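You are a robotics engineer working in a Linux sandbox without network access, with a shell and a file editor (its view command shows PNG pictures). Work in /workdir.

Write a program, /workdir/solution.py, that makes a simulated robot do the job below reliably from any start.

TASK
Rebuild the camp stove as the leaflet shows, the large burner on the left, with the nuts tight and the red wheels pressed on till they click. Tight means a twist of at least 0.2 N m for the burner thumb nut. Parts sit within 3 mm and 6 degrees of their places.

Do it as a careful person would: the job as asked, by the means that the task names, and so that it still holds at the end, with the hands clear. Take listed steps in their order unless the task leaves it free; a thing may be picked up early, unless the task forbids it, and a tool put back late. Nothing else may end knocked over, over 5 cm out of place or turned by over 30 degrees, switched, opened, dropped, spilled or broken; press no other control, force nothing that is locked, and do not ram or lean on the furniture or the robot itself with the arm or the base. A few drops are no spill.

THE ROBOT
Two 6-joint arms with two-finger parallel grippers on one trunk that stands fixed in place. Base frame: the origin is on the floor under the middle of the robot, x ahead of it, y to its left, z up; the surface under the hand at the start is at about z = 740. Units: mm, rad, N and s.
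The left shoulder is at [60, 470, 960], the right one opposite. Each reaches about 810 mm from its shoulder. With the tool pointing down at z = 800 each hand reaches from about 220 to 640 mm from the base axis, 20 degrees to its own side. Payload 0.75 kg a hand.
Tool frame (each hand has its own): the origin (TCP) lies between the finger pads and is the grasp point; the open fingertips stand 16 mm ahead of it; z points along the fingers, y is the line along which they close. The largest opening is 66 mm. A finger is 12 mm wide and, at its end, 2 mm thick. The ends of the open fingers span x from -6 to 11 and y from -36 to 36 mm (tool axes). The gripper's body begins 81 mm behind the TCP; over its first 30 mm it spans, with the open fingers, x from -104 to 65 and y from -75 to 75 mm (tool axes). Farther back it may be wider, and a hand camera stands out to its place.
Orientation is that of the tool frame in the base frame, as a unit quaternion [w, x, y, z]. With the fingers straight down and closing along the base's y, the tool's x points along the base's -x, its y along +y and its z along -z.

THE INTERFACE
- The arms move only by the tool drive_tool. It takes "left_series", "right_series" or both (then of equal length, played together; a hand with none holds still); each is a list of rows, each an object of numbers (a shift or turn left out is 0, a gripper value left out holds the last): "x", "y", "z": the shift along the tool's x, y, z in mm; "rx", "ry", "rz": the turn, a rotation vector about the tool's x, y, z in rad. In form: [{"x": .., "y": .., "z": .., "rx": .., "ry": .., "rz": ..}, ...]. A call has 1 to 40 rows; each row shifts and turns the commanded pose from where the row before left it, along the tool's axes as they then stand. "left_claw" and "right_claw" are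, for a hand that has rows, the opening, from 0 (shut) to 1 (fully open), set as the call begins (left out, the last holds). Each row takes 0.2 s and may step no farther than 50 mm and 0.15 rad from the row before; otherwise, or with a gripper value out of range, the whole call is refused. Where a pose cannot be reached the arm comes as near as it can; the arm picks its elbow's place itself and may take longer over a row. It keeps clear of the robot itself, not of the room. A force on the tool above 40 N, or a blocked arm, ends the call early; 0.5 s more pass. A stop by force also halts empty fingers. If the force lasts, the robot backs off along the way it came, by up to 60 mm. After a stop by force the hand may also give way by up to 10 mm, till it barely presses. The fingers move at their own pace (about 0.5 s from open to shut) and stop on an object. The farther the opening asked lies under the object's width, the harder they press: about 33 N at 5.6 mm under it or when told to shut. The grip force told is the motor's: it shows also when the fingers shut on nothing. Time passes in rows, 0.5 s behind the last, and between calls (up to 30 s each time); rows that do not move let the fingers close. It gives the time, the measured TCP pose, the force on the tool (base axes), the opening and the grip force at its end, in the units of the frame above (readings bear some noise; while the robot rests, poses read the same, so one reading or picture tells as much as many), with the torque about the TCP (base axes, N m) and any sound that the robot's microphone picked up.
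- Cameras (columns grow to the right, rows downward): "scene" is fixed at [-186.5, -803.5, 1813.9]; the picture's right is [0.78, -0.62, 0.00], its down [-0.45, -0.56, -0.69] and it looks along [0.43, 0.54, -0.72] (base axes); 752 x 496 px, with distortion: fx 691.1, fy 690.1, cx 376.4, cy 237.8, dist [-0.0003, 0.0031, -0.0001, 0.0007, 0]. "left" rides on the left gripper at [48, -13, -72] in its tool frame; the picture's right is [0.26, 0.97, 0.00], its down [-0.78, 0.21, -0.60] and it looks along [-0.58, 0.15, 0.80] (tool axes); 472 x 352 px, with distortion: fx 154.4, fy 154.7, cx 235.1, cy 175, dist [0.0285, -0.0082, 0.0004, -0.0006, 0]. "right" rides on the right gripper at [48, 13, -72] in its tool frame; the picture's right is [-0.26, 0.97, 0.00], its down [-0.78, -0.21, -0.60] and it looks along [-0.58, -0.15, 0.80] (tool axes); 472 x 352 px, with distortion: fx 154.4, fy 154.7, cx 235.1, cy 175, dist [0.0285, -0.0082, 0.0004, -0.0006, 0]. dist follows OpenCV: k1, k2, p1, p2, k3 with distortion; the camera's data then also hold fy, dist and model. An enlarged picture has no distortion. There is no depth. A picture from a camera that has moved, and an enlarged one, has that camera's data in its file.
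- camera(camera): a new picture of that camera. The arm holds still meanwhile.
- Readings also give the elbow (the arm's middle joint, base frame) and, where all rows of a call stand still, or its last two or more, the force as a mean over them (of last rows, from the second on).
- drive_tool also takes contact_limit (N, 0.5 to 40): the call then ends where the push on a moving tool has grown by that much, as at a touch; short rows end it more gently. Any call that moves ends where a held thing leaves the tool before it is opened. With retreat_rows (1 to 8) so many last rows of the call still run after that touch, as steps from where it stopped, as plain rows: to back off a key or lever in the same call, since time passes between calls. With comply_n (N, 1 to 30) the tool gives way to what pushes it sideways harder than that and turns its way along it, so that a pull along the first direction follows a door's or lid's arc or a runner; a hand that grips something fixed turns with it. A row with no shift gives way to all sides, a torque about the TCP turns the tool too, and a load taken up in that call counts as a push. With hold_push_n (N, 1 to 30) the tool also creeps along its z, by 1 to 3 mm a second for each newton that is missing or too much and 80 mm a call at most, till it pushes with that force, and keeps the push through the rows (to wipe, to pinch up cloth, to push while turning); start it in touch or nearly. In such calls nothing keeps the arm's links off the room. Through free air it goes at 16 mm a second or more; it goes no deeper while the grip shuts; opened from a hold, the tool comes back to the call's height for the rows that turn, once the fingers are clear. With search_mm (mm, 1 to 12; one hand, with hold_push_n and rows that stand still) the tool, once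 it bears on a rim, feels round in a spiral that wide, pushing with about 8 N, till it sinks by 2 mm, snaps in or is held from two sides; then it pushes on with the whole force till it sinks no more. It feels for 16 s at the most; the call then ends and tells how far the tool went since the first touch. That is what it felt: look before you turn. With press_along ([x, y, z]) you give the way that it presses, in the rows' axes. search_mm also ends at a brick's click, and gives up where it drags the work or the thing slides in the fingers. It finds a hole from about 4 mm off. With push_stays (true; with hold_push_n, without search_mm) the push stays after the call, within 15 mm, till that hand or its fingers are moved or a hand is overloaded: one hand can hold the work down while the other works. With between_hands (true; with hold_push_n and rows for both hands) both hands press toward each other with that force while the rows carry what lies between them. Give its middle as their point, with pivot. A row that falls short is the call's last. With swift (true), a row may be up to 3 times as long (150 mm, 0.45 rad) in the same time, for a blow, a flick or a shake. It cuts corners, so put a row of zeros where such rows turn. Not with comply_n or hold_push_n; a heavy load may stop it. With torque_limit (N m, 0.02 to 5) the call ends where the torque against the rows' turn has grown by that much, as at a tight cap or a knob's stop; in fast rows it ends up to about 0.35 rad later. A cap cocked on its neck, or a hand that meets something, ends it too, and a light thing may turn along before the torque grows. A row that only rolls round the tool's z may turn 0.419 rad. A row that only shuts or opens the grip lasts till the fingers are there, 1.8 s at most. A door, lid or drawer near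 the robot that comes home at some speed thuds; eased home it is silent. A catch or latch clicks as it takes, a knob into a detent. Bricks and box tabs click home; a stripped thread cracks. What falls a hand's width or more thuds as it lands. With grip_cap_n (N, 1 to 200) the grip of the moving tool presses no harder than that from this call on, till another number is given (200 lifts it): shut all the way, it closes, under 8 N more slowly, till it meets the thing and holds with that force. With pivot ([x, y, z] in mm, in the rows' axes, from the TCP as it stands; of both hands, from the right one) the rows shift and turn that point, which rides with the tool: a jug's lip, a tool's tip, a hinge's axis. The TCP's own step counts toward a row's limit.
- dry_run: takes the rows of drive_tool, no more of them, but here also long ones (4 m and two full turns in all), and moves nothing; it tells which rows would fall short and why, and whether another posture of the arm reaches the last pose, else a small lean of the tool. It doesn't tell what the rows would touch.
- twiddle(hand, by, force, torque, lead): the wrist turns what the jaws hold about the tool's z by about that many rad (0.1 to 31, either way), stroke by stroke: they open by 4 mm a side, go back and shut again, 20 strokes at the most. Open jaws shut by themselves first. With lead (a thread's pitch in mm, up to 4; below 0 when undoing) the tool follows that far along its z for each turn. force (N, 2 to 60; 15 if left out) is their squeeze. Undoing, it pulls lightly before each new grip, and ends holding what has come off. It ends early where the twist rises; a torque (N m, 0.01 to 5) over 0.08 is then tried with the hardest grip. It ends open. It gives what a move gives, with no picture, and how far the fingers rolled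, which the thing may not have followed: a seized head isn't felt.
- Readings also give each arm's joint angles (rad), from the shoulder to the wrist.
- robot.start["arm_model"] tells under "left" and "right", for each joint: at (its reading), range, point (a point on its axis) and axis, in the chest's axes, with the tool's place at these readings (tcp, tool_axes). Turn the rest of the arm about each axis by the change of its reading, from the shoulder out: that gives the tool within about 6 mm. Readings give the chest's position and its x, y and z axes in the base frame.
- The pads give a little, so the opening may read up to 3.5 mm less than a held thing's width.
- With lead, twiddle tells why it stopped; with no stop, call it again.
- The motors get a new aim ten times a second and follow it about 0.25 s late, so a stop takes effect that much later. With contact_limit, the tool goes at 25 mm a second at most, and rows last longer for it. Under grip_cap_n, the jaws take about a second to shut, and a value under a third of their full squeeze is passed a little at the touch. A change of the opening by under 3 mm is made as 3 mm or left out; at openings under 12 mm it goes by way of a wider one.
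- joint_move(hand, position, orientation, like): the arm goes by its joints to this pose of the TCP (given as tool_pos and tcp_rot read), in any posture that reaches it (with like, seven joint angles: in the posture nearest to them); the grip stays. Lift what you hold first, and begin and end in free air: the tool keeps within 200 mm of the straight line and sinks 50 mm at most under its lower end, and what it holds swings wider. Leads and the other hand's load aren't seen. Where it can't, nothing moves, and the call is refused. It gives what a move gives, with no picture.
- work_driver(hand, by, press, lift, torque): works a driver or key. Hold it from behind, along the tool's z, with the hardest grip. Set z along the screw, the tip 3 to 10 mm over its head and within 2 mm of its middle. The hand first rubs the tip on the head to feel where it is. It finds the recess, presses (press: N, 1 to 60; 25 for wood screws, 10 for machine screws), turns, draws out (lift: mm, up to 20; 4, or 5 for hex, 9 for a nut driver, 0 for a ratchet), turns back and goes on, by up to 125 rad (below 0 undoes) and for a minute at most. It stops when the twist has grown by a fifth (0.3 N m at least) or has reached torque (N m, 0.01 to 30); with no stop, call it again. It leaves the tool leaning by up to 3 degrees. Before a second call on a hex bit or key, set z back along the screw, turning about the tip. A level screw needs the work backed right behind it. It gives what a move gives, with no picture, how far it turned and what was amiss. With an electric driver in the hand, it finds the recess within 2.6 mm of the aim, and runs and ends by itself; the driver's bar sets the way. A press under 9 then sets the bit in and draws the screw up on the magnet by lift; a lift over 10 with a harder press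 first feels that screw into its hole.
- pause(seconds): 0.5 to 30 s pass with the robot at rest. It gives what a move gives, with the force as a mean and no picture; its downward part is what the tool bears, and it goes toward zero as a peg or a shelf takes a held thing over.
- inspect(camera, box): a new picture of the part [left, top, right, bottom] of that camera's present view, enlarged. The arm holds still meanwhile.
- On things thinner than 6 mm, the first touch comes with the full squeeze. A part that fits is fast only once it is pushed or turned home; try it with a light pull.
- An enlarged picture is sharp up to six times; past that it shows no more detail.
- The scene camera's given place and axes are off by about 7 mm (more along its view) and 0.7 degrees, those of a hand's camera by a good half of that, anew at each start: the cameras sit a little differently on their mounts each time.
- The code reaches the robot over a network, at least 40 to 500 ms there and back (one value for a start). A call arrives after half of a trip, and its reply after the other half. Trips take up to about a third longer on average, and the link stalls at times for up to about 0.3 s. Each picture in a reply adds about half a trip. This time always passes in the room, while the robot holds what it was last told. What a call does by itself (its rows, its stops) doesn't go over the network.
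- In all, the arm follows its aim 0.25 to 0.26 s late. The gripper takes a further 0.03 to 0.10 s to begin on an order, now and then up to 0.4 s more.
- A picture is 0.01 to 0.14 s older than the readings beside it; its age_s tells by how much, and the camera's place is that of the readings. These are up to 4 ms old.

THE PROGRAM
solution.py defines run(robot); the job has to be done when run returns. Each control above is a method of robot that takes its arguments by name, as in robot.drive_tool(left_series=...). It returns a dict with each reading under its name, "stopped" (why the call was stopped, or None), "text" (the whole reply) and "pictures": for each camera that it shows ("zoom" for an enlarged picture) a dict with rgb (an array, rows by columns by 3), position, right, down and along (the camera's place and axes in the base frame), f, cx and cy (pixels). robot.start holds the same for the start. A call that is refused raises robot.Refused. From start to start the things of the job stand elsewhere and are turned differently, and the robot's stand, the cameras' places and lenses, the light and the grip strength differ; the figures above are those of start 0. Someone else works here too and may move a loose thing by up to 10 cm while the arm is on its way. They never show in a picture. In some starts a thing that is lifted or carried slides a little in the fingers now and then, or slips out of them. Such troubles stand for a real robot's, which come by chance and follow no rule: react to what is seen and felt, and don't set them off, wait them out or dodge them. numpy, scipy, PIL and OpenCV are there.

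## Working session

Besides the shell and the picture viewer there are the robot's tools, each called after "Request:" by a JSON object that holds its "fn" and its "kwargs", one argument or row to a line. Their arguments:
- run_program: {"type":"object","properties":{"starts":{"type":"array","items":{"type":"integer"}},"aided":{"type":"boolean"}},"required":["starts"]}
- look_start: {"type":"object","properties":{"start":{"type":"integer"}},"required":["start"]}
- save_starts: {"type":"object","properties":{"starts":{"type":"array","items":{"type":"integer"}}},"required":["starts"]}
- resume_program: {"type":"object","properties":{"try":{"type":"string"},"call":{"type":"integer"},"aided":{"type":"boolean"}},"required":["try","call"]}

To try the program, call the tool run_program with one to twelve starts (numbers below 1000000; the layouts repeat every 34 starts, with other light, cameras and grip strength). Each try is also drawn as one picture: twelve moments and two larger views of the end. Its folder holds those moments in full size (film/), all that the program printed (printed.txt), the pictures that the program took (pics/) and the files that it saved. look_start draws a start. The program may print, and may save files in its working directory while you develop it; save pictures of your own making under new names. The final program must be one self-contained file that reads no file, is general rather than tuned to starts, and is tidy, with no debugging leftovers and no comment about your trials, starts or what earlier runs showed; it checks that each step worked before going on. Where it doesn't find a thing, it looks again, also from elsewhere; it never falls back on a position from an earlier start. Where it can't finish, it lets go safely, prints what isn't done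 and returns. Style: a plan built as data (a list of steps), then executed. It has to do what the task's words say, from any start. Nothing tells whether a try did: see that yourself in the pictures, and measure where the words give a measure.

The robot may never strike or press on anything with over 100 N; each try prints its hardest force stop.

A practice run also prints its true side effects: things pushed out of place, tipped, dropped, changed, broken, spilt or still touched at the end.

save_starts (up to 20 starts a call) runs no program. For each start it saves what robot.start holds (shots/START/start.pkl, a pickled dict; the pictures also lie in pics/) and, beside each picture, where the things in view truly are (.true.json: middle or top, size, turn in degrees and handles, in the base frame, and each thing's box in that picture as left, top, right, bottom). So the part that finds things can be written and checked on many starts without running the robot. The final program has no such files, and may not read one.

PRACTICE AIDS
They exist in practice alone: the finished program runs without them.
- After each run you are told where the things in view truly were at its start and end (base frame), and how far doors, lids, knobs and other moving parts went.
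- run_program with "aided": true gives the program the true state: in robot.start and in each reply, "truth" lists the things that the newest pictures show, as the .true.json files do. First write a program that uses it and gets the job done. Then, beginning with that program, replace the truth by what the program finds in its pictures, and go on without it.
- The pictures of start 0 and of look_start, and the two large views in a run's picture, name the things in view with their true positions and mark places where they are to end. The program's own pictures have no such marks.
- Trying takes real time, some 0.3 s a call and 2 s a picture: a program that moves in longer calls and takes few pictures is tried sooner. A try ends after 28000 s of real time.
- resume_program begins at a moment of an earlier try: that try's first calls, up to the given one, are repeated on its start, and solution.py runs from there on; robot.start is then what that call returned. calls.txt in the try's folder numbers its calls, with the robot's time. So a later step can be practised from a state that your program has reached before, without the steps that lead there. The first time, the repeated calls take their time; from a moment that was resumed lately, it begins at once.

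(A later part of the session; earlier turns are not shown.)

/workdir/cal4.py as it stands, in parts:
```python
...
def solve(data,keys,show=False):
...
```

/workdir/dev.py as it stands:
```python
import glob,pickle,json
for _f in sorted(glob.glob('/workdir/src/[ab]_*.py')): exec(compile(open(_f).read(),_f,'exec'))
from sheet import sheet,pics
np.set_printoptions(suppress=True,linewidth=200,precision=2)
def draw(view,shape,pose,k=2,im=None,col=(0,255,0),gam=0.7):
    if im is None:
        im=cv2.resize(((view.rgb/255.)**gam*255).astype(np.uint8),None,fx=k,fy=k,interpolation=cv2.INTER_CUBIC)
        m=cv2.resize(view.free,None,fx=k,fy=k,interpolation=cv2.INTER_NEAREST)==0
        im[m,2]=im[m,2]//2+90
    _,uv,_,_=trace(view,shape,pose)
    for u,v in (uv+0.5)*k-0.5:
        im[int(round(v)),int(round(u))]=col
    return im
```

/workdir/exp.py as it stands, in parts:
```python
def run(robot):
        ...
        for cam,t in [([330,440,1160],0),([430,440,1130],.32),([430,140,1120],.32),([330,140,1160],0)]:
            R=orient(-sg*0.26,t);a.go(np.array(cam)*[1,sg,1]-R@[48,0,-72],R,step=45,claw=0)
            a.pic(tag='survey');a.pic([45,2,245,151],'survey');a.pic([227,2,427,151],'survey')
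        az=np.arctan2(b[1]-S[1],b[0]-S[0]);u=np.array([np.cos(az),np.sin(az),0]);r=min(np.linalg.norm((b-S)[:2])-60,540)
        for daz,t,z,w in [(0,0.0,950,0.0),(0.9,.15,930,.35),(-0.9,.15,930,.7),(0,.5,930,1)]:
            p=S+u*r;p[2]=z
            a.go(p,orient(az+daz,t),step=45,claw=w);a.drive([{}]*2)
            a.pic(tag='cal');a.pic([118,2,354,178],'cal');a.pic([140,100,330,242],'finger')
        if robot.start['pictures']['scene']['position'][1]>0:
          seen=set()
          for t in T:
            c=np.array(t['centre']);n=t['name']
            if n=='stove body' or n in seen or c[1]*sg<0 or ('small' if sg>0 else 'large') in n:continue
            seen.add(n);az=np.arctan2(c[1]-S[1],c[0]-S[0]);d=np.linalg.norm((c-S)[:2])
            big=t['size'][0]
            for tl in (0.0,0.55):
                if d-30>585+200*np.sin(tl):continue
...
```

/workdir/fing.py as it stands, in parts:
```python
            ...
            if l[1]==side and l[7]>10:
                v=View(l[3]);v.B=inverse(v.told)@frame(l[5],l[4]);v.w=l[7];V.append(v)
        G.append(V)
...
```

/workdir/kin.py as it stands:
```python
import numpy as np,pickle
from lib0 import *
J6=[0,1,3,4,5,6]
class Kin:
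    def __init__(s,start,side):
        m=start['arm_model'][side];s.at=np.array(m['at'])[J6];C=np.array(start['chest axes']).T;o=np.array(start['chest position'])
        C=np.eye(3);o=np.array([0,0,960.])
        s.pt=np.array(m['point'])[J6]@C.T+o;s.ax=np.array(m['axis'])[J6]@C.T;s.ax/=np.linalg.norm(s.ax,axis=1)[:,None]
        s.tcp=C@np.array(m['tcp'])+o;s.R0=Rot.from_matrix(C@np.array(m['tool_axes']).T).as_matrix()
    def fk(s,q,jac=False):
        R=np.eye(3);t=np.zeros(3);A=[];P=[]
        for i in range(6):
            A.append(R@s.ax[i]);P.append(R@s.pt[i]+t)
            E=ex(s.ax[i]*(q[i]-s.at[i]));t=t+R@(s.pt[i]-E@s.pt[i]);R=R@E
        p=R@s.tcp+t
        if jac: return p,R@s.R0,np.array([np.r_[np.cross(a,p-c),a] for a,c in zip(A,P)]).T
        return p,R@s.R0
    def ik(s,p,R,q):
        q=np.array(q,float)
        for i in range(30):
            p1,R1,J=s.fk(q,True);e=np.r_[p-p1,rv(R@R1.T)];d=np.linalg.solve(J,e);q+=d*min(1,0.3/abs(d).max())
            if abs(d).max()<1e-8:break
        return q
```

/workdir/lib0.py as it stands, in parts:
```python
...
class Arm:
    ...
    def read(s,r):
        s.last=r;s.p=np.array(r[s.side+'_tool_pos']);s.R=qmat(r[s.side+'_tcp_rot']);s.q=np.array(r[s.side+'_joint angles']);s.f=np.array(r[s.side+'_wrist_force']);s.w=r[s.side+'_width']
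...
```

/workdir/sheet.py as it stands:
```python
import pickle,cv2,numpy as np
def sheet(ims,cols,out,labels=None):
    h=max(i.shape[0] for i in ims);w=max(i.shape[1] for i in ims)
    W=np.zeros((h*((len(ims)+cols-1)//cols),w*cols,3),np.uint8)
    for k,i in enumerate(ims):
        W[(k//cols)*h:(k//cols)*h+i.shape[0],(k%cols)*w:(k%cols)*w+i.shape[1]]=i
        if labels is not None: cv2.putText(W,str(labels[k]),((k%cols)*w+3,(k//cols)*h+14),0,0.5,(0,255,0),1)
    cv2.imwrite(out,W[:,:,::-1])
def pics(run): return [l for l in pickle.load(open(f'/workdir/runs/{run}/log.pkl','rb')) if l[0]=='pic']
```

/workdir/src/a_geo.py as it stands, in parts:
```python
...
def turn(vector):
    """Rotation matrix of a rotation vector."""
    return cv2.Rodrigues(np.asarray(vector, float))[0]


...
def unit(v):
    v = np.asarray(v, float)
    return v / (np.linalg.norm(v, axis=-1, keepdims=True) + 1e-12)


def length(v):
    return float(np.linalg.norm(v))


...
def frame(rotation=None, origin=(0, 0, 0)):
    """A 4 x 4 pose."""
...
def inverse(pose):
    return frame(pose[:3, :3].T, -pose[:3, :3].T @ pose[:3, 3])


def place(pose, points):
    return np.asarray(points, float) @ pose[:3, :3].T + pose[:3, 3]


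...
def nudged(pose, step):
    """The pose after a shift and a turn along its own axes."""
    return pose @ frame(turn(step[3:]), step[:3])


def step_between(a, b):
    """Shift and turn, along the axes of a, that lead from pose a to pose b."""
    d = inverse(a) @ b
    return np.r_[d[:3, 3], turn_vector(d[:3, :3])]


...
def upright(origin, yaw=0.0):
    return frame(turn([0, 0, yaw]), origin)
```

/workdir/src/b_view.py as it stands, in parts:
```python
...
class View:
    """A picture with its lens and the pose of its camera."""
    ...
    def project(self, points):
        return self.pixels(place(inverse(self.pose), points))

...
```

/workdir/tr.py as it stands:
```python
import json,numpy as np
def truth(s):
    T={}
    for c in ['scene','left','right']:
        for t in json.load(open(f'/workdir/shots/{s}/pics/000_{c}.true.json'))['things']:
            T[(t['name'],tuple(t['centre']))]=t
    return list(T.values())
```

```bash
cd /workdir && cat > /tmp/l.py <<'E'
import sys;sys.path.insert(0,'/workdir')
from dev import *
from kin import *
np.set_printoptions(precision=2)
L=pickle.load(open('runs/007_start1/log.pkl','rb'));st=pickle.load(open('shots/1/start.pkl','rb'))
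MO={'left':frame(turn([-0.5439,-0.41837,1.26417]),[48.3,-12.9,-72.1]),'right':frame(turn([-0.44808,-0.58243,1.75928]),[48.3,12.9,-72.1])}
for side in MO:
  K=Kin(st,side);E=[];F=[];Q=[]
  for l in L:
    if l[0]=='pic' and l[1]==side:
        T=View(l[3]).told@inverse(MO[side]);q=l[6][J6];p,R=K.fk(q)
        E.append(step_between(frame(l[5],l[4]),T)*[1,1,1,1e3,1e3,1e3]);F.append(step_between(frame(l[5],l[4]),frame(R,p))*[1,1,1,1e3,1e3,1e3])
        Q.append((K.ik(T[:3,3],T[:3,:3],q)-q)*1e3)
  print(side,len(E),'pic-read',np.mean(E,0),np.std(E,0),'\n fk-read',np.mean(F,0),np.std(F,0),'\n q',np.mean(Q,0),np.std(Q,0))
L=pickle.load(open('runs/008_start3/log.pkl','rb'))
for l in L[1:14]: print(l[4]['left_tool_pos'],l[4]['left_joint angles'],l[4]['left_tcp_rot'])
E
python3 /tmp/l.py
```

```text
left 34 pic-read [ 1.13  0.24 -0.07  0.48  1.22 -0.06] [0.37 0.76 0.34 1.49 1.16 1.08] 
 fk-read [ 0.04  0.01 -0.18  0.1  -0.18 -0.03] [0.34 0.24 0.28 0.92 1.02 1.34] 
 q [-0.76 -2.92  6.21  1.04 -1.31 -1.29] [0.92 1.77 2.92 1.81 1.98 2.28]
right 34 pic-read [-0.21  0.35 -0.36 -0.85 -0.18  0.29] [0.48 0.39 0.37 1.   1.51 0.84] 
 fk-read [ 0.05  0.01 -0.03  0.33  0.05  0.15] [0.27 0.25 0.27 1.14 0.99 0.93] 
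 q [ 0.73  0.33 -1.98  1.37  1.93  0.35] [1.27 1.64 2.32 0.82 1.52 1.39]
[445.3, 144.7, 903.8] [0.7, 0.578, 0.0, 1.246, 0.005, 1.319, 0.005] [-0.001, 0.339, 0.941, -0.003]
[446.7, 144.0, 903.0] [0.698, 0.583, 0.0, 1.239, 0.005, 1.318, 0.003] [0.0, 0.34, 0.941, -0.003]
[446.9, 144.0, 903.0] [0.698, 0.583, 0.0, 1.237, 0.005, 1.319, 0.003] [0.0, 0.34, 0.941, -0.003]
[447.0, 144.0, 903.1] [0.698, 0.585, 0.0, 1.237, 0.005, 1.319, 0.003] [0.0, 0.34, 0.941, -0.003]
[447.1, 144.0, 902.4] [0.698, 0.586, 0.0, 1.236, 0.005, 1.319, 0.003] [0.0, 0.34, 0.941, -0.003]
[447.2, 144.0, 902.4] [0.698, 0.586, 0.0, 1.236, 0.005, 1.319, 0.003] [0.0, 0.34, 0.941, -0.003]
[447.2, 142.9, 899.5] [0.696, 0.597, 0.0, 1.229, 0.012, 1.323, 0.0] [-0.004, 0.339, 0.941, -0.004]
[447.3, 142.8, 899.5] [0.696, 0.597, 0.0, 1.227, 0.012, 1.323, 0.0] [-0.004, 0.339, 0.941, -0.004]
[447.5, 142.6, 899.1] [0.696, 0.597, 0.0, 1.227, 0.012, 1.321, 0.0] [-0.004, 0.339, 0.941, -0.004]
[446.7, 142.2, 896.1] [0.698, 0.604, 0.0, 1.227, 0.012, 1.323, 0.002] [-0.007, 0.34, 0.941, -0.003]
[446.2, 141.7, 894.6] [0.7, 0.607, 0.0, 1.225, 0.012, 1.323, 0.003] [-0.008, 0.339, 0.941, -0.002]
[446.1, 140.3, 893.1] [0.7, 0.616, 0.0, 1.216, 0.017, 1.33, 0.007] [-0.012, 0.337, 0.941, -0.005]
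[446.4, 140.0, 892.7] [0.7, 0.618, 0.0, 1.216, 0.017, 1.326, 0.007] [-0.011, 0.337, 0.941, -0.005]
```

```bash
cd /workdir && python3 - <<'E'
s=open('fing.py').read()
s=s.replace("v.B=inverse(v.told)@frame(l[5],l[4])","v.B=inverse(MO[side])")
s=s.replace("G=[]\n","G=[]\nMO={'left':frame(turn([-0.5439,-0.41837,1.26417]),[48.3,-12.9,-72.1]),'right':frame(turn([-0.44808,-0.58243,1.75928]),[48.3,12.9,-72.1])}\n")
open('fing.py','w').write(s)
E
time python3 fing.py
```

```text
{'dw-': 0.21, 'xa-': 9.24, 'xb-': -0.44, 'yb-': -0.12, 'zt-': 15.38, 'zt2-': 15.06, 'xl-': -14.95, 'yl-': 3.93, 'th-': 1.81, 'xo-': 16.33, 'yo-': 17.36, 'dw+': -0.12, 'xa+': 9.23, 'xb+': -0.42, 'yb+': -0.13, 'zt+': 15.35, 'zt2+': 15.0, 'xl+': -14.97, 'yl+': 3.9, 'th+': 1.84, 'xo+': 16.24, 'yo+': 17.5}
[0.82 0.8  0.78 0.85 0.78 0.82 0.83 0.8  0.82 0.85 0.85 0.85 0.81 0.79 0.9  0.77 0.8  0.83 0.83 0.82]
[[ 2.02  1.8  -4.06 -0.11  2.43 -9.29  0.75 -0.13 -0.05  4.4   3.45 -0.36 -2.46 -1.2  -4.22  3.1   2.52  5.19 -0.57 -2.57]
 [ 2.22 -0.77 -0.26 -4.33  3.54  0.47 -2.7   1.71 -4.18 -1.48 -0.82 -2.14  2.71  1.36 -0.75 -1.78 -3.55  2.58  2.97 -3.13]
 [ 5.71 -3.45 -0.16 -2.19 -5.28  0.5   0.52 -1.31  0.21 -1.84 -2.37  1.22  3.06  0.81  3.37 -2.49  0.98 -5.67 -0.35  0.61]
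 [ 0.09 -0.12  0.1   0.16 -0.02  0.21  0.29  0.3   0.17 -0.3   0.12 -0.33 -0.41  0.1   0.12  0.03 -0.33 -0.25 -0.    0.04]
 [-0.1  -0.08 -0.04  0.18 -0.16  0.06 -0.06 -0.07  0.18 -0.05  0.   -0.01  0.22  0.05  0.11  0.21  0.33 -0.07 -0.26 -0.44]
 [ 0.38  0.11  0.09 -0.17  0.2  -0.01 -0.25 -0.37  0.4  -0.64 -0.12  0.23  0.21  0.08 -0.04 -0.16  0.11 -0.24 -0.04 -0.01]]
[ 0.03 -0.42 -0.41 -0.    0.   -0.  ] [3.34 2.45 2.72 0.   0.   0.  ]
[ 0.82 -0.03 -0.02  0.86  0.01 -0.    0.82  0.02  0.02]
[ 0.82 -0.01  0.    0.8  -0.    0.03  0.83  0.01 -0.02]
[ 0.79 -0.   -0.02  0.79  0.    0.02  0.83 -0.01 -0.  ]
[ 0.87  0.01  0.03  0.89 -0.02  0.    0.85  0.01 -0.02]
[ 0.82 -0.05 -0.02  0.8   0.05 -0.01  0.81 -0.    0.02]
[ 0.84 -0.07  0.01  0.86  0.04  0.01  0.83  0.01 -0.06]
[ 0.84 -0.02 -0.05  0.85  0.01  0.01  0.86  0.01  0.02]
[ 0.8   0.01  0.02  0.85  0.    0.    0.79 -0.01 -0.03]
[ 0.82 -0.02 -0.01  0.86 -0.01  0.02  0.86  0.04  0.  ]
[ 0.9  -0.03 -0.02  0.86 -0.05  0.01  0.91  0.02  0.03]
[ 0.9  -0.06 -0.02  0.83 -0.03  0.03  0.9   0.03  0.01]
[ 0.87 -0.03  0.01  0.89 -0.04 -0.01  0.86  0.05  0.  ]
[ 0.78 -0.   -0.05  0.84  0.01  0.02  0.86 -0.    0.02]
[ 0.78  0.03  0.01  0.88 -0.03  0.01  0.79  0.01 -0.03]
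[ 0.92 -0.01 -0.01  0.89 -0.02 -0.    0.91 -0.    0.01]
[ 0.73 -0.01  0.03  0.83  0.    0.01  0.79  0.01 -0.03]
[ 0.81 -0.04 -0.03  0.85  0.01  0.02  0.8   0.03  0.02]
[ 0.87 -0.04 -0.02  0.9  -0.01 -0.01  0.82  0.05 -0.  ]
[ 0.84 -0.01 -0.01  0.87  0.    0.01  0.82 -0.   -0.  ]
[ 0.78 -0.01  0.04  0.86 -0.01 -0.    0.86  0.02 -0.01]
real	0m13.559s
user	0m13.571s
sys	0m0.184s
```

```bash
cd /workdir && cat > /tmp/l.py <<'E'
import sys;sys.path.insert(0,'/workdir')
from dev import *
from tr import truth
ims=[];lab=[]
for s in range(34):
    b=[t for t in truth(s) if t['name']=='stove body'][0]
    print(s,b['centre'][:2],b['yaw'],end='; ')
    if b['yaw'] not in(-90,-89,-91) or s in (1,2,4,15):
        st=pickle.load(open(f'shots/{s}/start.pkl','rb'));v=View(st['pictures']['scene'])
        u=v.project(np.array([[500,0,800.]]))[0].astype(int)
        im=cv2.copyMakeBorder(v.rgb,200,200,200,200,0)[u[1]+200-160:u[1]+200+150,u[0]+200-235:u[0]+200+235]
        ims.append(((im/255.)**.7*255).astype(np.uint8));lab.append(f"{s} {b['yaw']}")
sheet(ims[:16],4,'/tmp/a.png',lab)
E
python3 /tmp/l.py
```

```text
0 [448.0, 68.0] -89.0; 1 [450.0, -122.0] 180.0; 2 [463.0, 20.0] -92.0; 3 [465.0, -25.0] -90.0; 4 [465.0, -125.0] -90.0; 5 [523.0, -26.0] -90.0; 6 [534.0, 26.0] 0.0; 7 [465.0, -25.0] -90.0; 8 [515.0, 25.0] -90.0; 9 [465.0, -25.0] -90.0; 10 [548.0, 14.0] 171.0; 11 [515.0, 25.0] -90.0; 12 [437.0, -78.0] -90.0; 13 [465.0, -125.0] -90.0; 14 [560.0, -9.0] 175.0; 15 [430.0, -137.0] 179.0; 16 [515.0, -75.0] -90.0; 17 [465.0, -75.0] -90.0; 18 [465.0, 25.0] -90.0; 19 [515.0, -75.0] -90.0; 20 [515.0, -25.0] -90.0; 21 [515.0, -75.0] -90.0; 22 [489.0, 17.0] -7.0; 23 [465.0, -25.0] -90.0; 24 [565.0, -75.0] -90.0; 25 [575.0, 102.0] 179.0; 26 [434.0, -12.0] -8.0; 27 [515.0, -125.0] -90.0; 28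 [465.0, -25.0] -90.0; 29 [513.0, -11.0] 0.0; 30 [507.0, -167.0] -5.0; 31 [518.0, -12.0] -165.0; 32 [465.0, -25.0] -90.0; 33 [456.0, -12.0] 176.0; 
```

View /tmp/a.png

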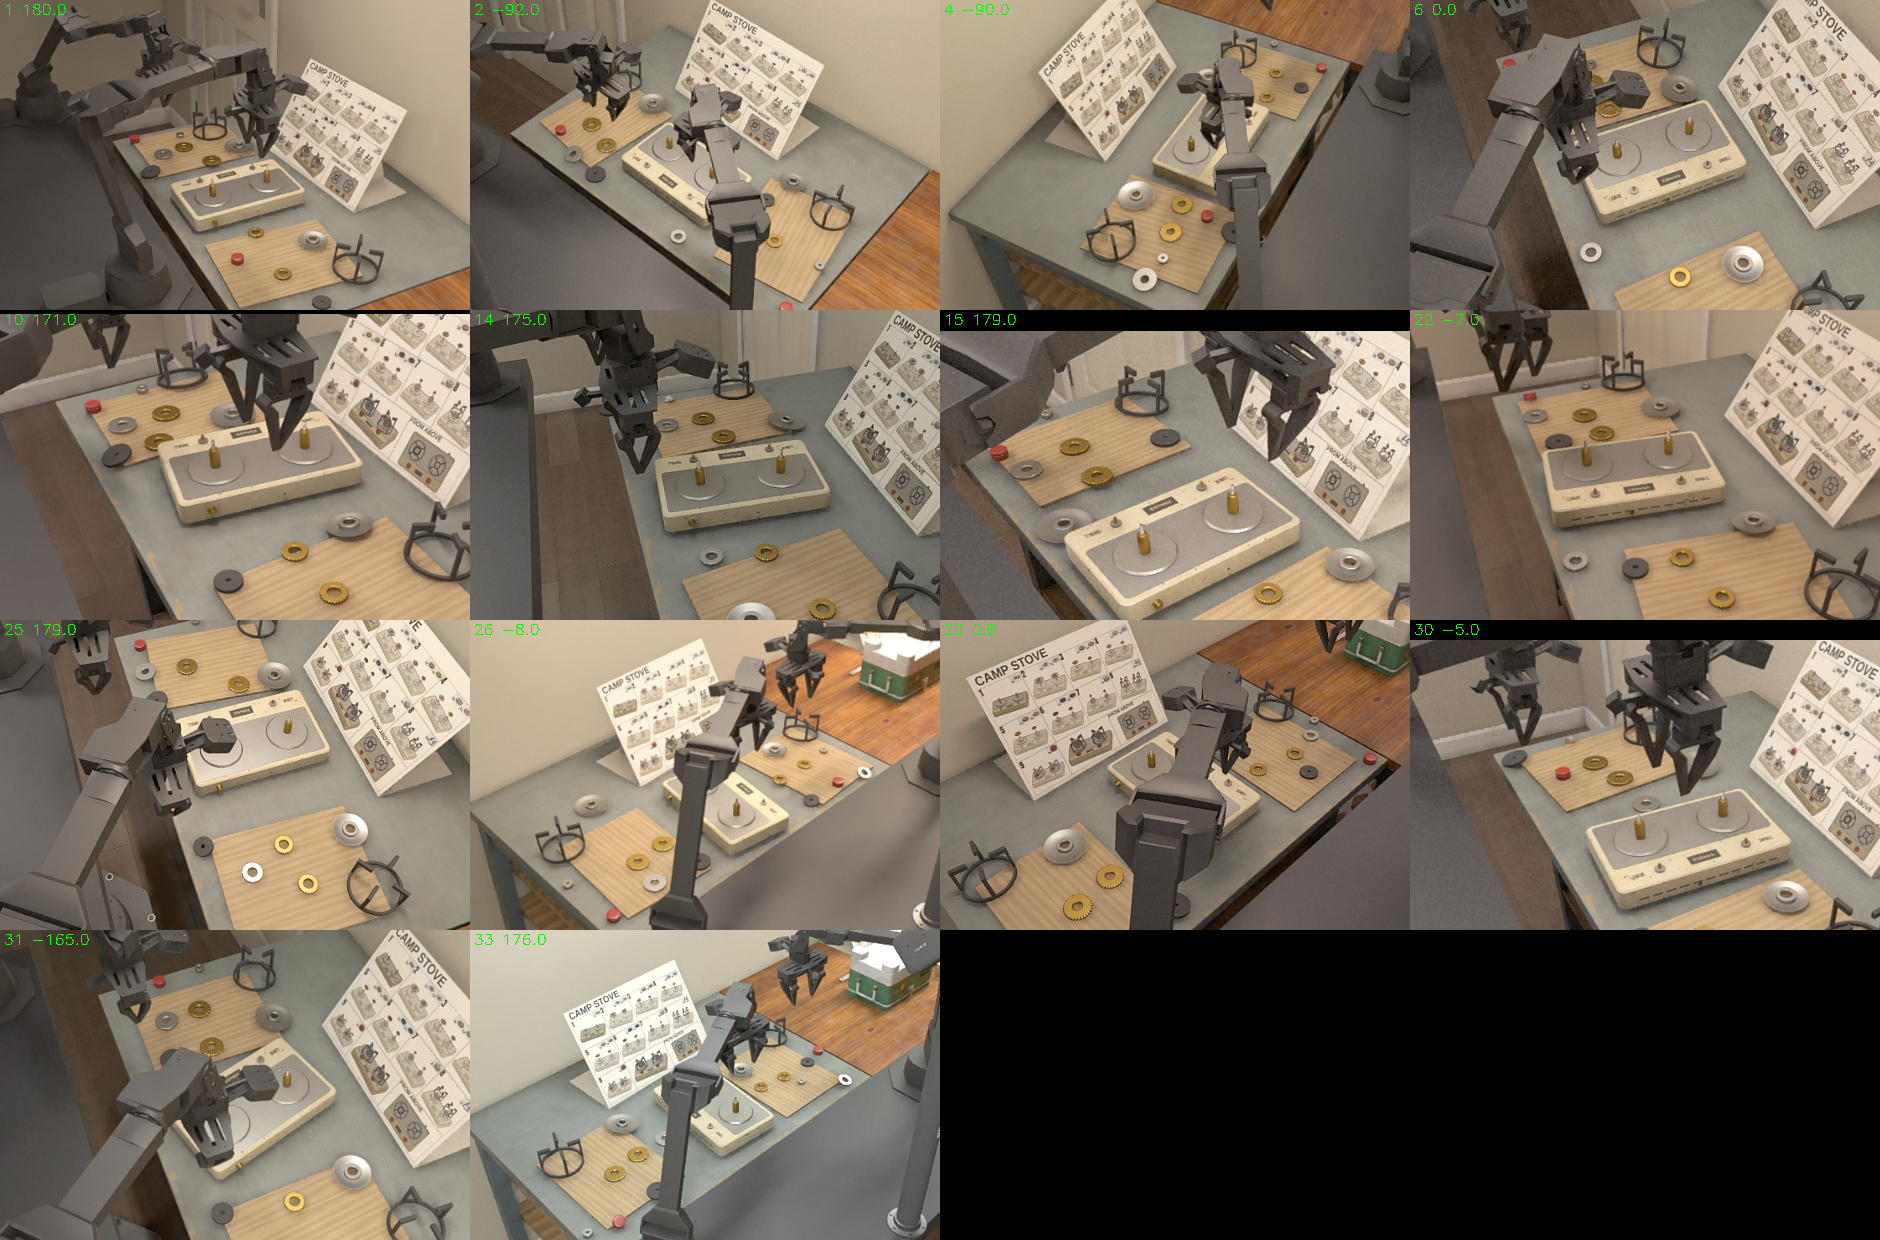

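```bash
cd /workdir && mkdir -p old && cp -r src old/src0 && cp dev.py old/dev0.py && cat > src/b_view.py <<'E'


# ---------------------------------------------------------------- pictures and outline fitting

class View:
    """A picture with its lens and the pose of its camera."""

    def __init__(self, picture):
        self.rgb = picture["rgb"]
        self.height, self.width = self.rgb.shape[:2]
        self.f = np.array([picture["f"], picture.get("fy", picture["f"])])
        self.middle = np.array([picture["cx"], picture["cy"]])
        self.dist = np.asarray(picture.get("dist", np.zeros(5)), float)
        axes = np.array([picture["right"], picture["down"], picture["along"]]).T
        self.pose = frame(Rotation.from_matrix(axes).as_matrix(), picture["position"])
        self.told = self.pose
        self.free = np.ones((self.height, self.width), np.uint8)
        self.tones = cv2.GaussianBlur(np.sqrt(self.rgb.astype(np.float32) + 4), (0, 0), 0.7)
        grain = cv2.Sobel(self.tones, cv2.CV_32F, 1, 0, scale=0.125)
        self.grain = max(float(np.percentile(np.linalg.norm(grain, axis=2), 30)), 0.01)

    def pixels(self, points):
        """Pixels of points given in the camera's frame."""
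        depth = np.maximum(points[..., 2], 1e-3)
        x, y = np.clip(points[..., 0] / depth, -2.2, 2.2), np.clip(points[..., 1] / depth, -2.2, 2.2)
        k1, k2, p1, p2, _ = self.dist
        r2 = np.minimum(x * x + y * y, 4.5)
        gain = 1 + k1 * r2 + k2 * r2 * r2
        u = x * gain + 2 * p1 * x * y + p2 * (r2 + 2 * x * x)
        v = y * gain + p1 * (r2 + 2 * y * y) + 2 * p2 * x * y
        return np.stack([u, v], -1) * self.f + self.middle

    def project(self, points):
        return self.pixels(place(inverse(self.pose), points))

    def scale(self, point):
        """Pixels per millimetre at a point."""
        return self.f[0] / max(place(inverse(self.pose), point)[2], 30.0)

    def shows(self, uv, border=3):
        """Which pixels lie in the picture and are not covered."""
        u, v = np.rint(uv[..., 0]).astype(int), np.rint(uv[..., 1]).astype(int)
        inside = (u >= border) & (v >= border) & (u < self.width - border) & (v < self.height - border)
        return inside & (self.free[np.clip(v, 0, self.height - 1), np.clip(u, 0, self.width - 1)] > 0)

    def colours(self, points):
        """Colours of those points that the picture shows."""
        uv = self.project(points)
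        u, v = np.rint(uv[self.shows(uv)]).astype(int).T
        return self.rgb[v, u].astype(float)

    def cover(self, points, margin=2):
        """Blank out what lies behind the convex body that these points span."""
        points = place(inverse(self.pose), points)
        points = points[points[:, 2] > 3]
        if len(points) > 2:
            hull = cv2.convexHull(np.rint(self.pixels(points)).astype(np.int32))
            cv2.fillConvexPoly(self.free, hull, 0)
            cv2.polylines(self.free, [hull], True, 0, max(1, int(2 * margin)))

    def edges(self, uv, normal, reach, keep=4):
        """Offsets and weights of the clearest edges along each normal."""
        steps = np.arange(-np.ceil(reach) - 1, np.ceil(reach) + 1.01, 0.5)
        along = normal[:, ::-1] * [-1, 1]
        lines = []
        for side in (-1.5, 0.0, 1.5):
            at = ((uv + side * along)[:, None] + steps[None, :, None] * normal[:, None]).astype(np.float32)
            lines.append(cv2.remap(self.tones, at[..., 0], at[..., 1], cv2.INTER_CUBIC,
                                   borderMode=cv2.BORDER_REPLICATE))
        mean = sum(lines) / 3
        slope = np.linalg.norm(mean[:, 2:] - mean[:, :-2], axis=2)
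        sideways = np.linalg.norm(lines[2] - lines[0], axis=2)[:, 2:-2] / 3
        before, peak, after = slope[:, :-2], slope[:, 1:-1], slope[:, 2:]
        offset = steps[2:-2] + 0.25 * (before - after) / np.minimum(before - 2 * peak + after, -1e-6)
        clear = np.maximum(peak - 1.5 * sideways - 1.5 * self.grain, 0) * (peak > before) * (peak >= after)
        clear = clear * self.shows(at[:, 2:-2] - 1.5 * along[:, None], 1)
        best = np.argsort(-clear, axis=1)[:, :keep]
        clear = np.take_along_axis(clear, best, 1)
        return np.take_along_axis(offset, best, 1), clear / (clear + 0.08 + 2 * self.grain)


def edge_field(tones, grain):
    """Edge strength (0 to 1) as the size of a complex number, with twice the normal's angle as its phase."""
    dx, dy = (cv2.Sobel(tones, cv2.CV_32F, *order, scale=0.125) for order in ((1, 0), (0, 1)))
    doubled = (dx * dx - dy * dy).sum(2) + 2j * (dx * dy).sum(2)
    size = np.abs(doubled) + 1e-9
    clear = np.maximum(np.sqrt(size) - 1.5 * grain, 0)
    return doubled / size * clear / (clear + 0.08 + 2 * grain)


def trace(view, outline, pose):
    """The part of an outline that a view shows: its points, pixels, normals and weights."""
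    points, tangents, weights = outline
    local = inverse(view.pose) @ pose
    seen = place(local, points)
    uv = view.pixels(seen)
    along = unit(view.pixels(place(local, points + 0.05 * tangents)) - uv)
    keep = view.shows(uv) & (seen[:, 2] > 10)
    return points[keep], uv[keep], along[keep][:, ::-1] * [1, -1], weights[keep]


def outline_in(view, shape, pose):
    return shape.outline(place(inverse(pose), view.pose[:3, 3]))


class Fit:
    """A fitted pose, the share of the outline that was found, how many points were sought, the covariance."""

    def __init__(self, pose, score=0.0, count=0, cov=None):
        self.pose, self.score, self.count, self.cov = pose, score, count, cov


def fit(sights, guess, spread, blur, anchor=None):
    """Fit one pose so that each (view, shape) pair's outline lies on the picture's edges.

    spread says how far (mm and rad, along the shape's axes) the pose may lie from the anchor;
    blur is the distance in mm over which edges attract at first.
    """
    pose, anchor = guess, guess if anchor is None else anchor
    prior = np.diag(1 / np.asarray(spread, float) ** 2)
    scales = [view.scale(guess[:3, 3]) for view, _ in sights]
    finest = max(0.7 / max(scales), 0.15)
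    rounds = max(2, int(np.log(max(blur / finest, 1)) / 0.35) + 1)
    for k, reach in enumerate(np.r_[np.geomspace(max(blur, finest), finest, rounds), finest]):
        if k in (0, rounds - 1):
            outlines = [outline_in(view, shape, pose) for view, shape in sights]
        rows = []
        for (view, _), outline, scale in zip(sights, outlines, scales):
            points, uv, normal, weights = trace(view, outline, pose)
            if len(points):
                sigma = max(0.7, reach * scale)
                offset, clear = view.edges(uv, normal, 2.5 * sigma + 1)
                moved = np.stack([view.project(place(pose @ probe, points)) for probe in PROBES], 2)
                jacobian = ((moved - uv[..., None]) * normal[..., None]).sum(1) / PROBE_SIZES
                rows.append((jacobian / sigma, offset / sigma, clear, weights))
        if sum(len(row[3]) for row in rows) < 12:
            return Fit(guess)
        jacobian, offset, clear, weights = (np.concatenate(column) for column in zip(*rows))
        astray, step = step_between(anchor, pose), np.zeros(6)
        for _ in range(4):
            miss = offset - (jacobian @ step)[:, None]
            pull = clear * np.exp(-0.5 * miss ** 2)
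            share = 0.5 * weights[:, None] * pull / (pull.sum(1, keepdims=True) + 0.1)
            normal_matrix = (jacobian.T * share.sum(1)) @ jacobian + prior
            step = np.linalg.solve(normal_matrix, jacobian.T @ (share * offset).sum(1) - prior @ astray)
        pose = nudged(pose, step)
    found = (clear * np.exp(-0.25 * miss ** 2)).max(1)
    return Fit(pose, float(found @ weights / weights.sum()), len(weights), np.linalg.inv(normal_matrix))


PROBE_SIZES = np.array([0.1, 0.1, 0.1, 0.001, 0.001, 0.001])
PROBES = [nudged(np.eye(4), step) for step in np.diag(PROBE_SIZES)]


def likeliest(view, shape, groups, slack, keep):
    """The few poses whose outlines best meet the picture's edges, give or take slack (mm).

    The poses come in groups that lie close enough together to share one outline.
    """
    field = edge_field(view.tones, view.grain)
    field = cv2.GaussianBlur(field.real, (0, 0), 1.0) + 1j * cv2.GaussianBlur(field.imag, (0, 0), 1.0)
    size = max(1.0, slack * view.scale(groups[0][len(groups[0]) // 2][:3, 3]))
    disc = cv2.getStructuringElement(cv2.MORPH_ELLIPSE, (2 * int(0.7 * size) + 1,) * 2)
    maps = np.array([cv2.GaussianBlur(cv2.dilate((field * np.exp(-1j * k * np.pi / 4)).real * view.free, disc),
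                                      (0, 0), 0.4 * size) for k in range(8)])
    maps = maps - 0.7 * np.roll(maps, 4, axis=0)
    ranked = []
    for poses in groups:
        points, tangents, weights = outline_in(view, shape, poses[len(poses) // 2])
        every = slice(None, None, max(1, len(points) // 130))
        local = (inverse(view.pose) @ np.array(poses)).transpose(0, 2, 1)
        uv, ahead = (view.pixels(p[every] @ local[:, :3, :3] + local[:, 3:, :3]) for p in (points, points + tangents))
        angle = np.arctan2(*(ahead - uv).transpose(2, 0, 1))
        u, v = np.clip(np.rint(uv), 0, [view.width - 1, view.height - 1]).astype(int).transpose(2, 0, 1)
        scores = (maps[np.rint(-angle * 8 / np.pi).astype(int) % 8, v, u] * view.shows(uv)) @ weights[every]
        ranked += [(scores[k] / weights[every].sum(), poses[k]) for k in np.argsort(-scores)[:4 * keep]]
    chosen = []
    for _, pose in sorted(ranked, key=lambda entry: -entry[0]):
        apart = [np.abs(place(pose, points[::9]) - place(other, points[::9])).max() for other in chosen]
        if len(chosen) < keep and min(apart, default=np.inf) > 1.8 * slack:
            chosen.append(pose)
    return chosen


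def best_fit(fits):
    return max(fits, key=lambda found: found.score * found.count ** 0.3)


# ---------------------------------------------------------------- shapes

def circle(radius, height, count=24):
    a = np.linspace(0, 2 * np.pi, count, endpoint=False)
    return np.c_[radius * np.cos(a), radius * np.sin(a), height + 0 * a]


class Lathe:
    """A turned body: its (radius, height) profile, with a weight for the edge at each corner."""

    GRID = 4

    def __init__(self, profile, at=(0, 0, 0), pitch=2.5):
        profile = np.array(profile, float)
        self.at, self.profile, self.pitch = np.array(at, float), profile, pitch
        self.radius, self.top = profile[:, 0].max(), profile[:, 1].max()
        self.solid = np.zeros((int(self.top * self.GRID) + 3, int(self.radius * self.GRID) + 3), np.uint8)
        cv2.fillPoly(self.solid, [np.rint(profile[:, :2] * self.GRID * 16).astype(np.int32)], 1, shift=4)
        self.solid = cv2.erode(self.solid, np.ones((3, 3), np.uint8))
        rings = []
        for radius, height, weight in profile:
            if weight > 0:
                ring = circle(radius, height, max(16, int(2 * np.pi * radius / pitch)))
                rings.append(np.c_[ring, unit(np.cross(UP, ring)), np.full(len(ring), weight)])
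        self.rings = np.vstack(rings)

    def curves(self, eye):
        rows = [self.rings]
        eye = eye - self.at
        for (r0, z0, _), (r1, z1, _) in zip(self.profile[:-1], self.profile[1:]):
            if abs(r0 - r1) < 0.01 and z1 - z0 > 8 and length(eye[:2]) > 1.5 * r0:
                z = np.linspace(z0 + 1, z1 - 1, int((z1 - z0) / self.pitch) + 1)
                for side in (-1, 1):
                    a = np.arctan2(eye[1], eye[0]) + side * np.arccos(r0 / length(eye[:2]))
                    rows.append(np.c_[r0 * np.cos(a) + 0 * z, r0 * np.sin(a) + 0 * z, z,
                                      0 * z, 0 * z, 1 + 0 * z, 1 + 0 * z])
        rows = np.vstack(rows)
        return rows[:, :3] + self.at, rows[:, 3:6], rows[:, 6]

    def hides(self, points, eye):
        """Which points this body hides from the eye."""
        start, way = points - self.at, unit(eye - points)
        rise = np.where(np.abs(way[:, 2]) < 1e-3, 1e-3, way[:, 2])
        ends = np.sort(np.c_[-start[:, 2], self.top - start[:, 2]] / rise[:, None], axis=1)
        nearest = -(start[:, :2] * way[:, :2]).sum(1) / np.maximum((way[:, :2] ** 2).sum(1), 1e-6)
        chord = self.radius / np.maximum(np.linalg.norm(way[:, :2], axis=1), 1e-3)
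        first = np.maximum(np.maximum(ends[:, 0], nearest - chord), 0.3)
        last = np.minimum(ends[:, 1], nearest + chord)
        near = (last > first) & (np.linalg.norm(start[:, :2] + nearest[:, None] * way[:, :2], axis=1) < self.radius)
        far = first[near, None] + (last - first)[near, None] * np.linspace(0, 1, 20) ** 1.5
        ray = start[near, None] + far[..., None] * way[near, None]
        row = np.clip(np.rint(ray[..., 2] * self.GRID), -1, self.solid.shape[0] - 1).astype(int)
        column = np.minimum(np.rint(np.hypot(ray[..., 0], ray[..., 1]) * self.GRID), self.solid.shape[1] - 1)
        near[near] = self.solid[row, column.astype(int)].any(1)
        return near


class Lines:
    """Straight edges, given as (from, to) pairs; they hide nothing."""

    def __init__(self, segments, weight=1.0, pitch=4.0):
        rows = []
        for a, b in np.array(segments, float):
            count = max(1, int(length(b - a) / pitch))
            along = (np.arange(count)[:, None] + 0.5) / count
            rows.append(np.c_[a + along * (b - a), np.tile(unit(b - a), (count, 1))])
        self.rows, self.weight = np.vstack(rows), weight

    def curves(self, eye):
        return self.rows[:, :3], self.rows[:, 3:], np.full(len(self.rows), self.weight)

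    def hides(self, points, eye):
        return np.zeros(len(points), bool)


class Block(Lines):
    """A box between two corners, in the axes of a pose."""

    def __init__(self, pose, low, high, weight=1.0):
        self.back, self.corners = inverse(pose), np.array([low, high], float)
        ends = [np.roll([[0, a, b], [1, a, b]], axis, 1) for axis in range(3) for a in (0, 1) for b in (0, 1)]
        super().__init__([place(pose, self.corners[end, range(3)]) for end in ends], weight, 3.0)

    def hides(self, points, eye):
        start = place(self.back, points)
        way = place(self.back, eye) - start + 1e-9
        crossings = np.sort(((self.corners + [[0.2], [-0.2]])[:, None] - start) / way, axis=0)
        return np.maximum(crossings[0].max(1), 0) < crossings[1].min(1)


class Shape:
    """Bodies whose edges are sought, and further bodies that only hide them."""

    def __init__(self, bodies, screens=()):
        self.bodies, self.screens = list(bodies), list(screens)

    def outline(self, eye):
        points, tangents, weights = (np.concatenate(c) for c in zip(*(b.curves(eye) for b in self.bodies)))
        seen = np.ones(len(points), bool)
        for body in self.bodies + self.screens:
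            seen[seen] = ~body.hides(points[seen], eye)
        return points[seen], tangents[seen], weights[seen]


def rounded_box(x0, x1, y0, y1, corner, z):
    """Edges of a level rectangle with rounded corners."""
    points = []
    for k, (x, y) in enumerate([(x1 - corner, y1 - corner), (x0 + corner, y1 - corner),
                                (x0 + corner, y0 + corner), (x1 - corner, y0 + corner)]):
        for a in (k + np.linspace(0, 1, 5 if corner else 1)) * np.pi / 2:
            points.append((x + corner * np.cos(a), y + corner * np.sin(a), z))
    return list(zip(points, points[1:] + points[:1]))
E
cat > src/c_things.py <<'E'


# ---------------------------------------------------------------- the things of the job
# The stove's frame lies on top of its body, midway between the posts; x leads to the small burner, y to the back.

TABLE, BOARD, STOVE_TOP = 740.0, 748.0, 787.0
BURNER_X = {"large": -80.0, "small": 80.0}
SPINDLE_Y = -90.0
POST_TOP, STUD_TOP, SPINDLE_TOP = 41.0, 57.5, 15.0

POST = [(0, 0, 0), (48.9, 0, .7), (48.9, 2.5, .5), (45.9, 5.4, 1), (8.8, 5.4, 1), (8.8, 37.4, .5), (6.5, 40.8, .3),
        (2.9, 40.8, .5), (2.9, 55.4, .5), (1.4, 57.4, .3), (0, 57.4, 0)]
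SPINDLE = [(0, 0, 0), (8.9, 0, .5), (8.9, 3.8, 1), (2.85, 3.8, 1), (2.85, 12.4, .5), (1.35, 14.8, .5), (0, 14.8, 0)]
STOVE_BODIES = [Lines(rounded_box(-150.2, 150.2, -60.1, 68.2, 8, 0)),
                Lines(rounded_box(-27.8, 27.8, -101.35, -78.7, 0, 0), pitch=3),
                Lines(rounded_box(-160, 160, -118, 77.8, 13.7, -3.2), 0.5),
                *(Lathe(POST, (x, 0, 0)) for x in BURNER_X.values()),
                *(Lathe(SPINDLE, (x, SPINDLE_Y, 0)) for x in BURNER_X.values())]


class Kind:
    """A kind of part. Its frame lies in the middle of its underside."""

    def __init__(self, name, colour, profile, face, grip=None, grip_height=1.0, extras=()):
        self.name, self.colour, self.profile, self.extras = name, colour, profile, extras
        self.radius = max(corner[0] for corner in profile)
        self.height = max([corner[1] for corner in profile] + [high[2] for _, _, high in extras])
        self.face = face
        self.grip, self.grip_height = grip or 2 * self.radius, grip_height
        self.shape = Shape(self.bodies(np.eye(4)))

    def bodies(self, pose):
        return [Lathe(self.profile, pose[:3, 3], min(2.5, self.radius / 10)),
                *(Block(pose @ upright((0, 0, 0), yaw), low, high, 0.6) for yaw, low, high in self.extras)]

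    def hull(self, margin=0.0):
        return np.vstack([circle(self.radius + margin, z) for z in (-margin, self.height + margin)])


def bored(radius, rim, bore, chamfer, height=8.0):
    """Profile of a disc with a chamfered bore, from the corners of its rim."""
    return [(bore + chamfer, 0, 0), *rim, (bore + chamfer, height, 1), (bore, height - chamfer, 1),
            (bore, chamfer, 1 if radius > 15 else 0), (bore + chamfer, 0, 0)]


def burner_kinds(size, dish, ring, plate):
    """The parts of one burner; face is a (radius, height) on which the part's colour shows."""
    dish_rim = [(dish - 14, 0, 0), (dish, 5.8, .5), (dish, 7, 1), (dish - 1, 7, 0), (dish - 14, 2.3, 0),
                (16.6, 2.3, .5), (16.6, 11.4, .5), (16.1, 12, .5)]
    ribbed_rim = [(ring - 1, 0, .2), (ring - 1, 6.5, .1), (0.9 * ring, 8, 1)]
    plain_rim = [(ring, 0, .5), (ring, 7.5, .5), (ring - 0.3, 8, 1)]
    plate_rim = [(plate, 0, 1), (plate, 7.5, 1), (plate - 0.5, 8, .3)]
    return [Kind(f"{size} dish", "steel", bored(dish, dish_rim, 9.75, 1.2, 12), (dish - 12, 3), 33.2, 3.5),
            Kind(f"{size} ribbed ring", "brass", bored(ring, ribbed_rim, 9.75, 1.2), (ring / 2 + 4, 8), 2 * ring),
            Kind(f"{size} plain ring", "steel", bored(ring, plain_rim, 9.75, 1.2), (ring / 2 + 5, 8)),
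            Kind(f"{size} plate", "black", bored(plate, plate_rim, 3.8, 1.4), (plate / 2 + 3, 8))]


KINDS = {kind.name: kind for kind in [
    *burner_kinds("large", 46, 28, 29), *burner_kinds("small", 38, 21, 22),
    Kind("thumb nut", "steel", bored(12, [(12.2, 0.5, .3), (12.2, 11, .2), (11.3, 12, 1)], 3.2, 0.9, 12),
         (7.5, 12), 25, 3.0),
    Kind("red wheel", "red", [(0, 0, 0), (15.6, 0, .6), (15.6, 15.5, 1), (8, 17, 0), (0, 17, 0)], (8, 17), 32, 5.0),
    Kind("pan support", "black", [(50, 0, 1), (56, 0, 1), (56, 6.5, 1), (50, 6.5, 1), (50, 0, 0)], (53, 6.5), 7.3, 56.0,
         [(k * np.pi / 2, low, high) for k in range(4)
          for low, high in (((50.9, -3.7, 0), (55.7, 3.7, 66)), ((22.3, -3.7, 55.3), (55.7, 3.7, 66)))])]}


def finger_shape(opening):
    """The outer edges of both fingers, in the tool's frame."""
    edges = np.array([[(9.24, 0, 15.37), (-0.43, -0.12, 15.03)], [(-0.43, -0.12, 15.03), (-14.96, 3.9, -25)],
                      [(9.24, 1.82, 15.37), (16.3, 17.4, -20)]])
    return Shape([Lines((edges + [0, opening / 2, 0]) * [1, side, 1], pitch=2) for side in (-1, 1)])


def finger_hulls(opening):
    """Corners of a convex body round each finger, in the tool's frame."""
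    corners = np.array([(-0.5, 0, 15.3), (9.3, 0, 15.5), (-0.5, 2, 15.3), (9.3, 2, 15.5), (21, 3, -22), (17, 18, -20),
                        (-13, 18, -20), (28, 5, -42), (26, 32, -42), (-24, 32, -45), (-27, 7, -60), (-27, 42, -78),
                        (26, 42, -78), (26, 7, -78)])
    return [(corners + [0, opening / 2, 0]) * [1, side, 1] for side in (-1, 1)]
E
cat > dev.py <<'E'
import glob,pickle,json,time
for _f in sorted(glob.glob('/workdir/src/[a-y]_*.py')): exec(compile(open(_f).read(),_f,'exec'))
from sheet import sheet,pics
from tr import truth
np.set_printoptions(suppress=True,linewidth=200,precision=2)
def draw(view,shape,pose,k=1,im=None,col=(0,255,0),gam=0.7):
    if im is None:
        im=cv2.resize(((view.rgb/255.)**gam*255).astype(np.uint8),None,fx=k,fy=k,interpolation=cv2.INTER_CUBIC)
        m=cv2.resize(view.free,None,fx=k,fy=k,interpolation=cv2.INTER_NEAREST)==0
        im[m,2]=im[m,2]//2+70
    if shape is not None:
      _,uv,_,_=trace(view,outline_in(view,shape,pose),pose)
      for u,v in (uv+0.5)*k-0.5:
        im[int(round(v)),int(round(u))]=col
    return im
def stove_truth(s):
    b=[t for t in truth(s%34) if t['name']=='stove body'][0]
    return upright([*b['centre'][:2],787],np.radians(b['yaw']))@frame(None,[0,15,0])
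E
cat > /tmp/t.py <<'E'
import sys;sys.path.insert(0,'/workdir')
from dev import *
S=Shape(STOVE_BODIES);ims=[]
for s in range(34):
    st=pickle.load(open(f'shots/{s}/start.pkl','rb'));v=View(st['pictures']['scene']);t0=time.time()
    xy=np.mgrid[330:700:12,-290:291:12].reshape(2,-1).T
    groups=[]
    for yaw in np.arange(0,2*np.pi,np.pi/24):
        P=np.tile(upright([0,0,787],yaw),(len(xy),1,1));P[:,:2,3]=xy;groups.append(P)
    c=likeliest(v,S,groups,8,8);t1=time.time()
    F=[fit([(v,S)],p,[10,10,10,.015,.015,.1],7) for p in c];f=best_fit(F);e=step_between(stove_truth(s),f.pose)
    print(s,F.index(f),np.round([x.score for x in F],2),e[:3],np.degrees(e[3:]),round(t1-t0,1),round(time.time()-t1,1))
E
python3 /tmp/t.py
```

```text
0 1 [0.29 0.38 0.2  0.29 0.29 0.27 0.26 0.3 ] [ 15.26  10.4  -14.41] [-0.53  0.54 -0.85] 2.0 0.5
1 3 [0.69 0.54 0.54 0.69 0.69 0.55 0.55 0.58] [ 0.16 -3.7   2.04] [-0.25 -0.5  -0.16] 1.9 0.4
2 1 [0.54 0.54 0.35 0.54 0.27 0.54 0.28 0.35] [ -7.7  -10.78  11.84] [0.45 0.47 0.77] 1.9 0.4
3 7 [0.73 0.5  0.5  0.73 0.73 0.5  0.37 0.73] [-3.98  5.47 -2.92] [ 0.43 -0.08  0.06] 1.9 0.4
4 0 [0.46 0.32 0.33 0.28 0.33 0.29 0.31 0.35] [8.89 5.23 4.83] [0.39 0.87 0.07] 2.2 0.5
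5 4 [0.31 0.32 0.32 0.25 0.42 0.28 0.26 0.31] [-14.9   -4.52  -5.68] [-0.42  0.64  0.93] 1.7 0.4
6 3 [0.68 0.44 0.68 0.68 0.44 0.45 0.19 0.3 ] [ 2.4   4.64 -9.99] [-0.02 -0.27  0.52] 1.6 0.5
7 1 [0.22 0.28 0.18 0.19 0.21 0.17 0.24 0.2 ] [-11.11   0.18  -2.43] [0.08 0.45 0.74] 1.7 0.5
8 3 [0.69 0.43 0.69 0.69 0.43 0.43 0.69 0.69] [ 8.48 10.29 -8.64] [ 0.21  0.3  -0.  ] 1.5 0.4
9 2 [0.67 0.42 0.67 0.67 0.42 0.3  0.27 0.36] [  5.33 -14.19 -18.7 ] [-0.3  -0.7   0.37] 1.5 0.5
10 4 [0.65 0.5  0.65 0.5  0.65 0.28 0.65 0.65] [-0.22  5.57 27.19] [-0.71  0.78  0.62] 1.8 0.5
11 0 [0.47 0.46 0.33 0.27 0.33 0.28 0.43 0.22] [  3.64 -10.09   1.15] [-0.3  -0.57 -0.72] 1.8 0.5
12 0 [0.73 0.46 0.73 0.73 0.46 0.28 0.46 0.35] [1.34 3.11 4.1 ] [0.33 0.11 0.5 ] 1.6 0.6
13 1 [0.43 0.57 0.43 0.57 0.24 0.43 0.31 0.57] [ 12.73 -16.2  -15.39] [-0.52  0.01  0.23] 1.7 0.5
14 0 [0.7  0.52 0.7  0.52 0.7  0.7  0.52 0.7 ] [-5.3   5.95 -1.29] [-0.29 -0.01 -0.2 ] 1.6 0.5
15 5 [0.7  0.43 0.7  0.43 0.43 0.7  0.43 0.7 ] [ -2.43 -11.45  -0.55] [-0.75 -0.22 -0.24] 2.2 0.7
16 3 [0.68 0.47 0.68 0.68 0.47 0.47 0.32 0.48] [-3.88  1.95  9.86] [ 0.79  0.15 -0.52] 1.8 0.6
17 0 [0.63 0.43 0.63 0.43 0.63 0.43 0.29 0.29] [12.54  1.28  0.85] [-0.05 -0.7   0.31] 1.8 0.5
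18 7 [0.71 0.71 0.42 0.71 0.42 0.42 0.71 0.71] [7.11 8.85 1.61] [0.56 0.1  0.18] 1.8 0.5
19 7 [0.37 0.34 0.37 0.36 0.34 0.34 0.32 0.47] [  9.51  -6.19 -11.98] [-0.22  0.29  0.02] 1.7 0.6
20 1 [0.33 0.39 0.3  0.2  0.32 0.24 0.26 0.22] [11.38 -8.93 -1.33] [-0.43  1.2  -0.65] 1.7 0.5
21 2 [0.55 0.41 0.55 0.41 0.55 0.41 0.31 0.24] [ 41.9  -12.27   1.45] [ 0.4  -0.63 -0.42] 1.6 0.5
22 1 [0.66 0.67 0.44 0.44 0.66 0.44 0.44 0.66] [-14.14   1.77  19.71] [ 0.86  0.13 -0.14] 1.7 0.5
23 1 [0.22 0.42 0.31 0.26 0.22 0.26 0.28 0.19] [-16.11   4.68   6.24] [ 1.37 -2.11 -0.75] 1.5 0.4
24 1 [0.71 0.71 0.71 0.45 0.45 0.71 0.45 0.71] [-9.5   1.46  6.15] [ 0.25 -0.28  0.24] 1.6 0.5
25 2 [0.68 0.51 0.68 0.51 0.42 0.4  0.67 0.67] [-4.92 -4.19  3.59] [-0.59 -0.45 -0.51] 1.6 0.5
26 0 [0.47 0.47 0.34 0.3  0.28 0.2  0.29 0.33] [-7.65 16.71 -3.88] [0.3  0.24 0.1 ] 1.6 0.4
27 1 [0.66 0.67 0.36 0.66 0.67 0.36 0.33 0.26] [-3.85 -0.85  7.05] [0.42 0.03 0.18] 2.0 0.6
28 2 [0.6  0.39 0.6  0.6  0.37 0.31 0.24 0.19] [ 0.31 -7.66  4.07] [0.06 0.42 0.12] 1.9 0.6
29 0 [0.31 0.28 0.28 0.28 0.22 0.25 0.27 0.25] [137.77 -39.62   7.6 ] [  1.53   1.06 151.97] 1.9 0.5
30 6 [0.69 0.69 0.43 0.43 0.43 0.69 0.69 0.43] [-3.95  8.69 -9.96] [0.11 0.08 0.96] 1.7 0.5
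31 4 [0.39 0.51 0.46 0.39 0.51 0.38 0.34 0.21] [ -9.16  10.43 -11.37] [ 0.38 -0.08 -0.35] 1.8 0.6
32 5 [0.3  0.29 0.22 0.26 0.29 0.43 0.36 0.29] [ 2.81 -1.07 -6.19] [-0.07 -0.94 -0.19] 1.7 0.4
33 1 [0.41 0.42 0.29 0.32 0.28 0.33 0.32 0.22] [ -4.29 -20.86   6.76] [-0.92  1.64  1.94] 1.6 0.5
```

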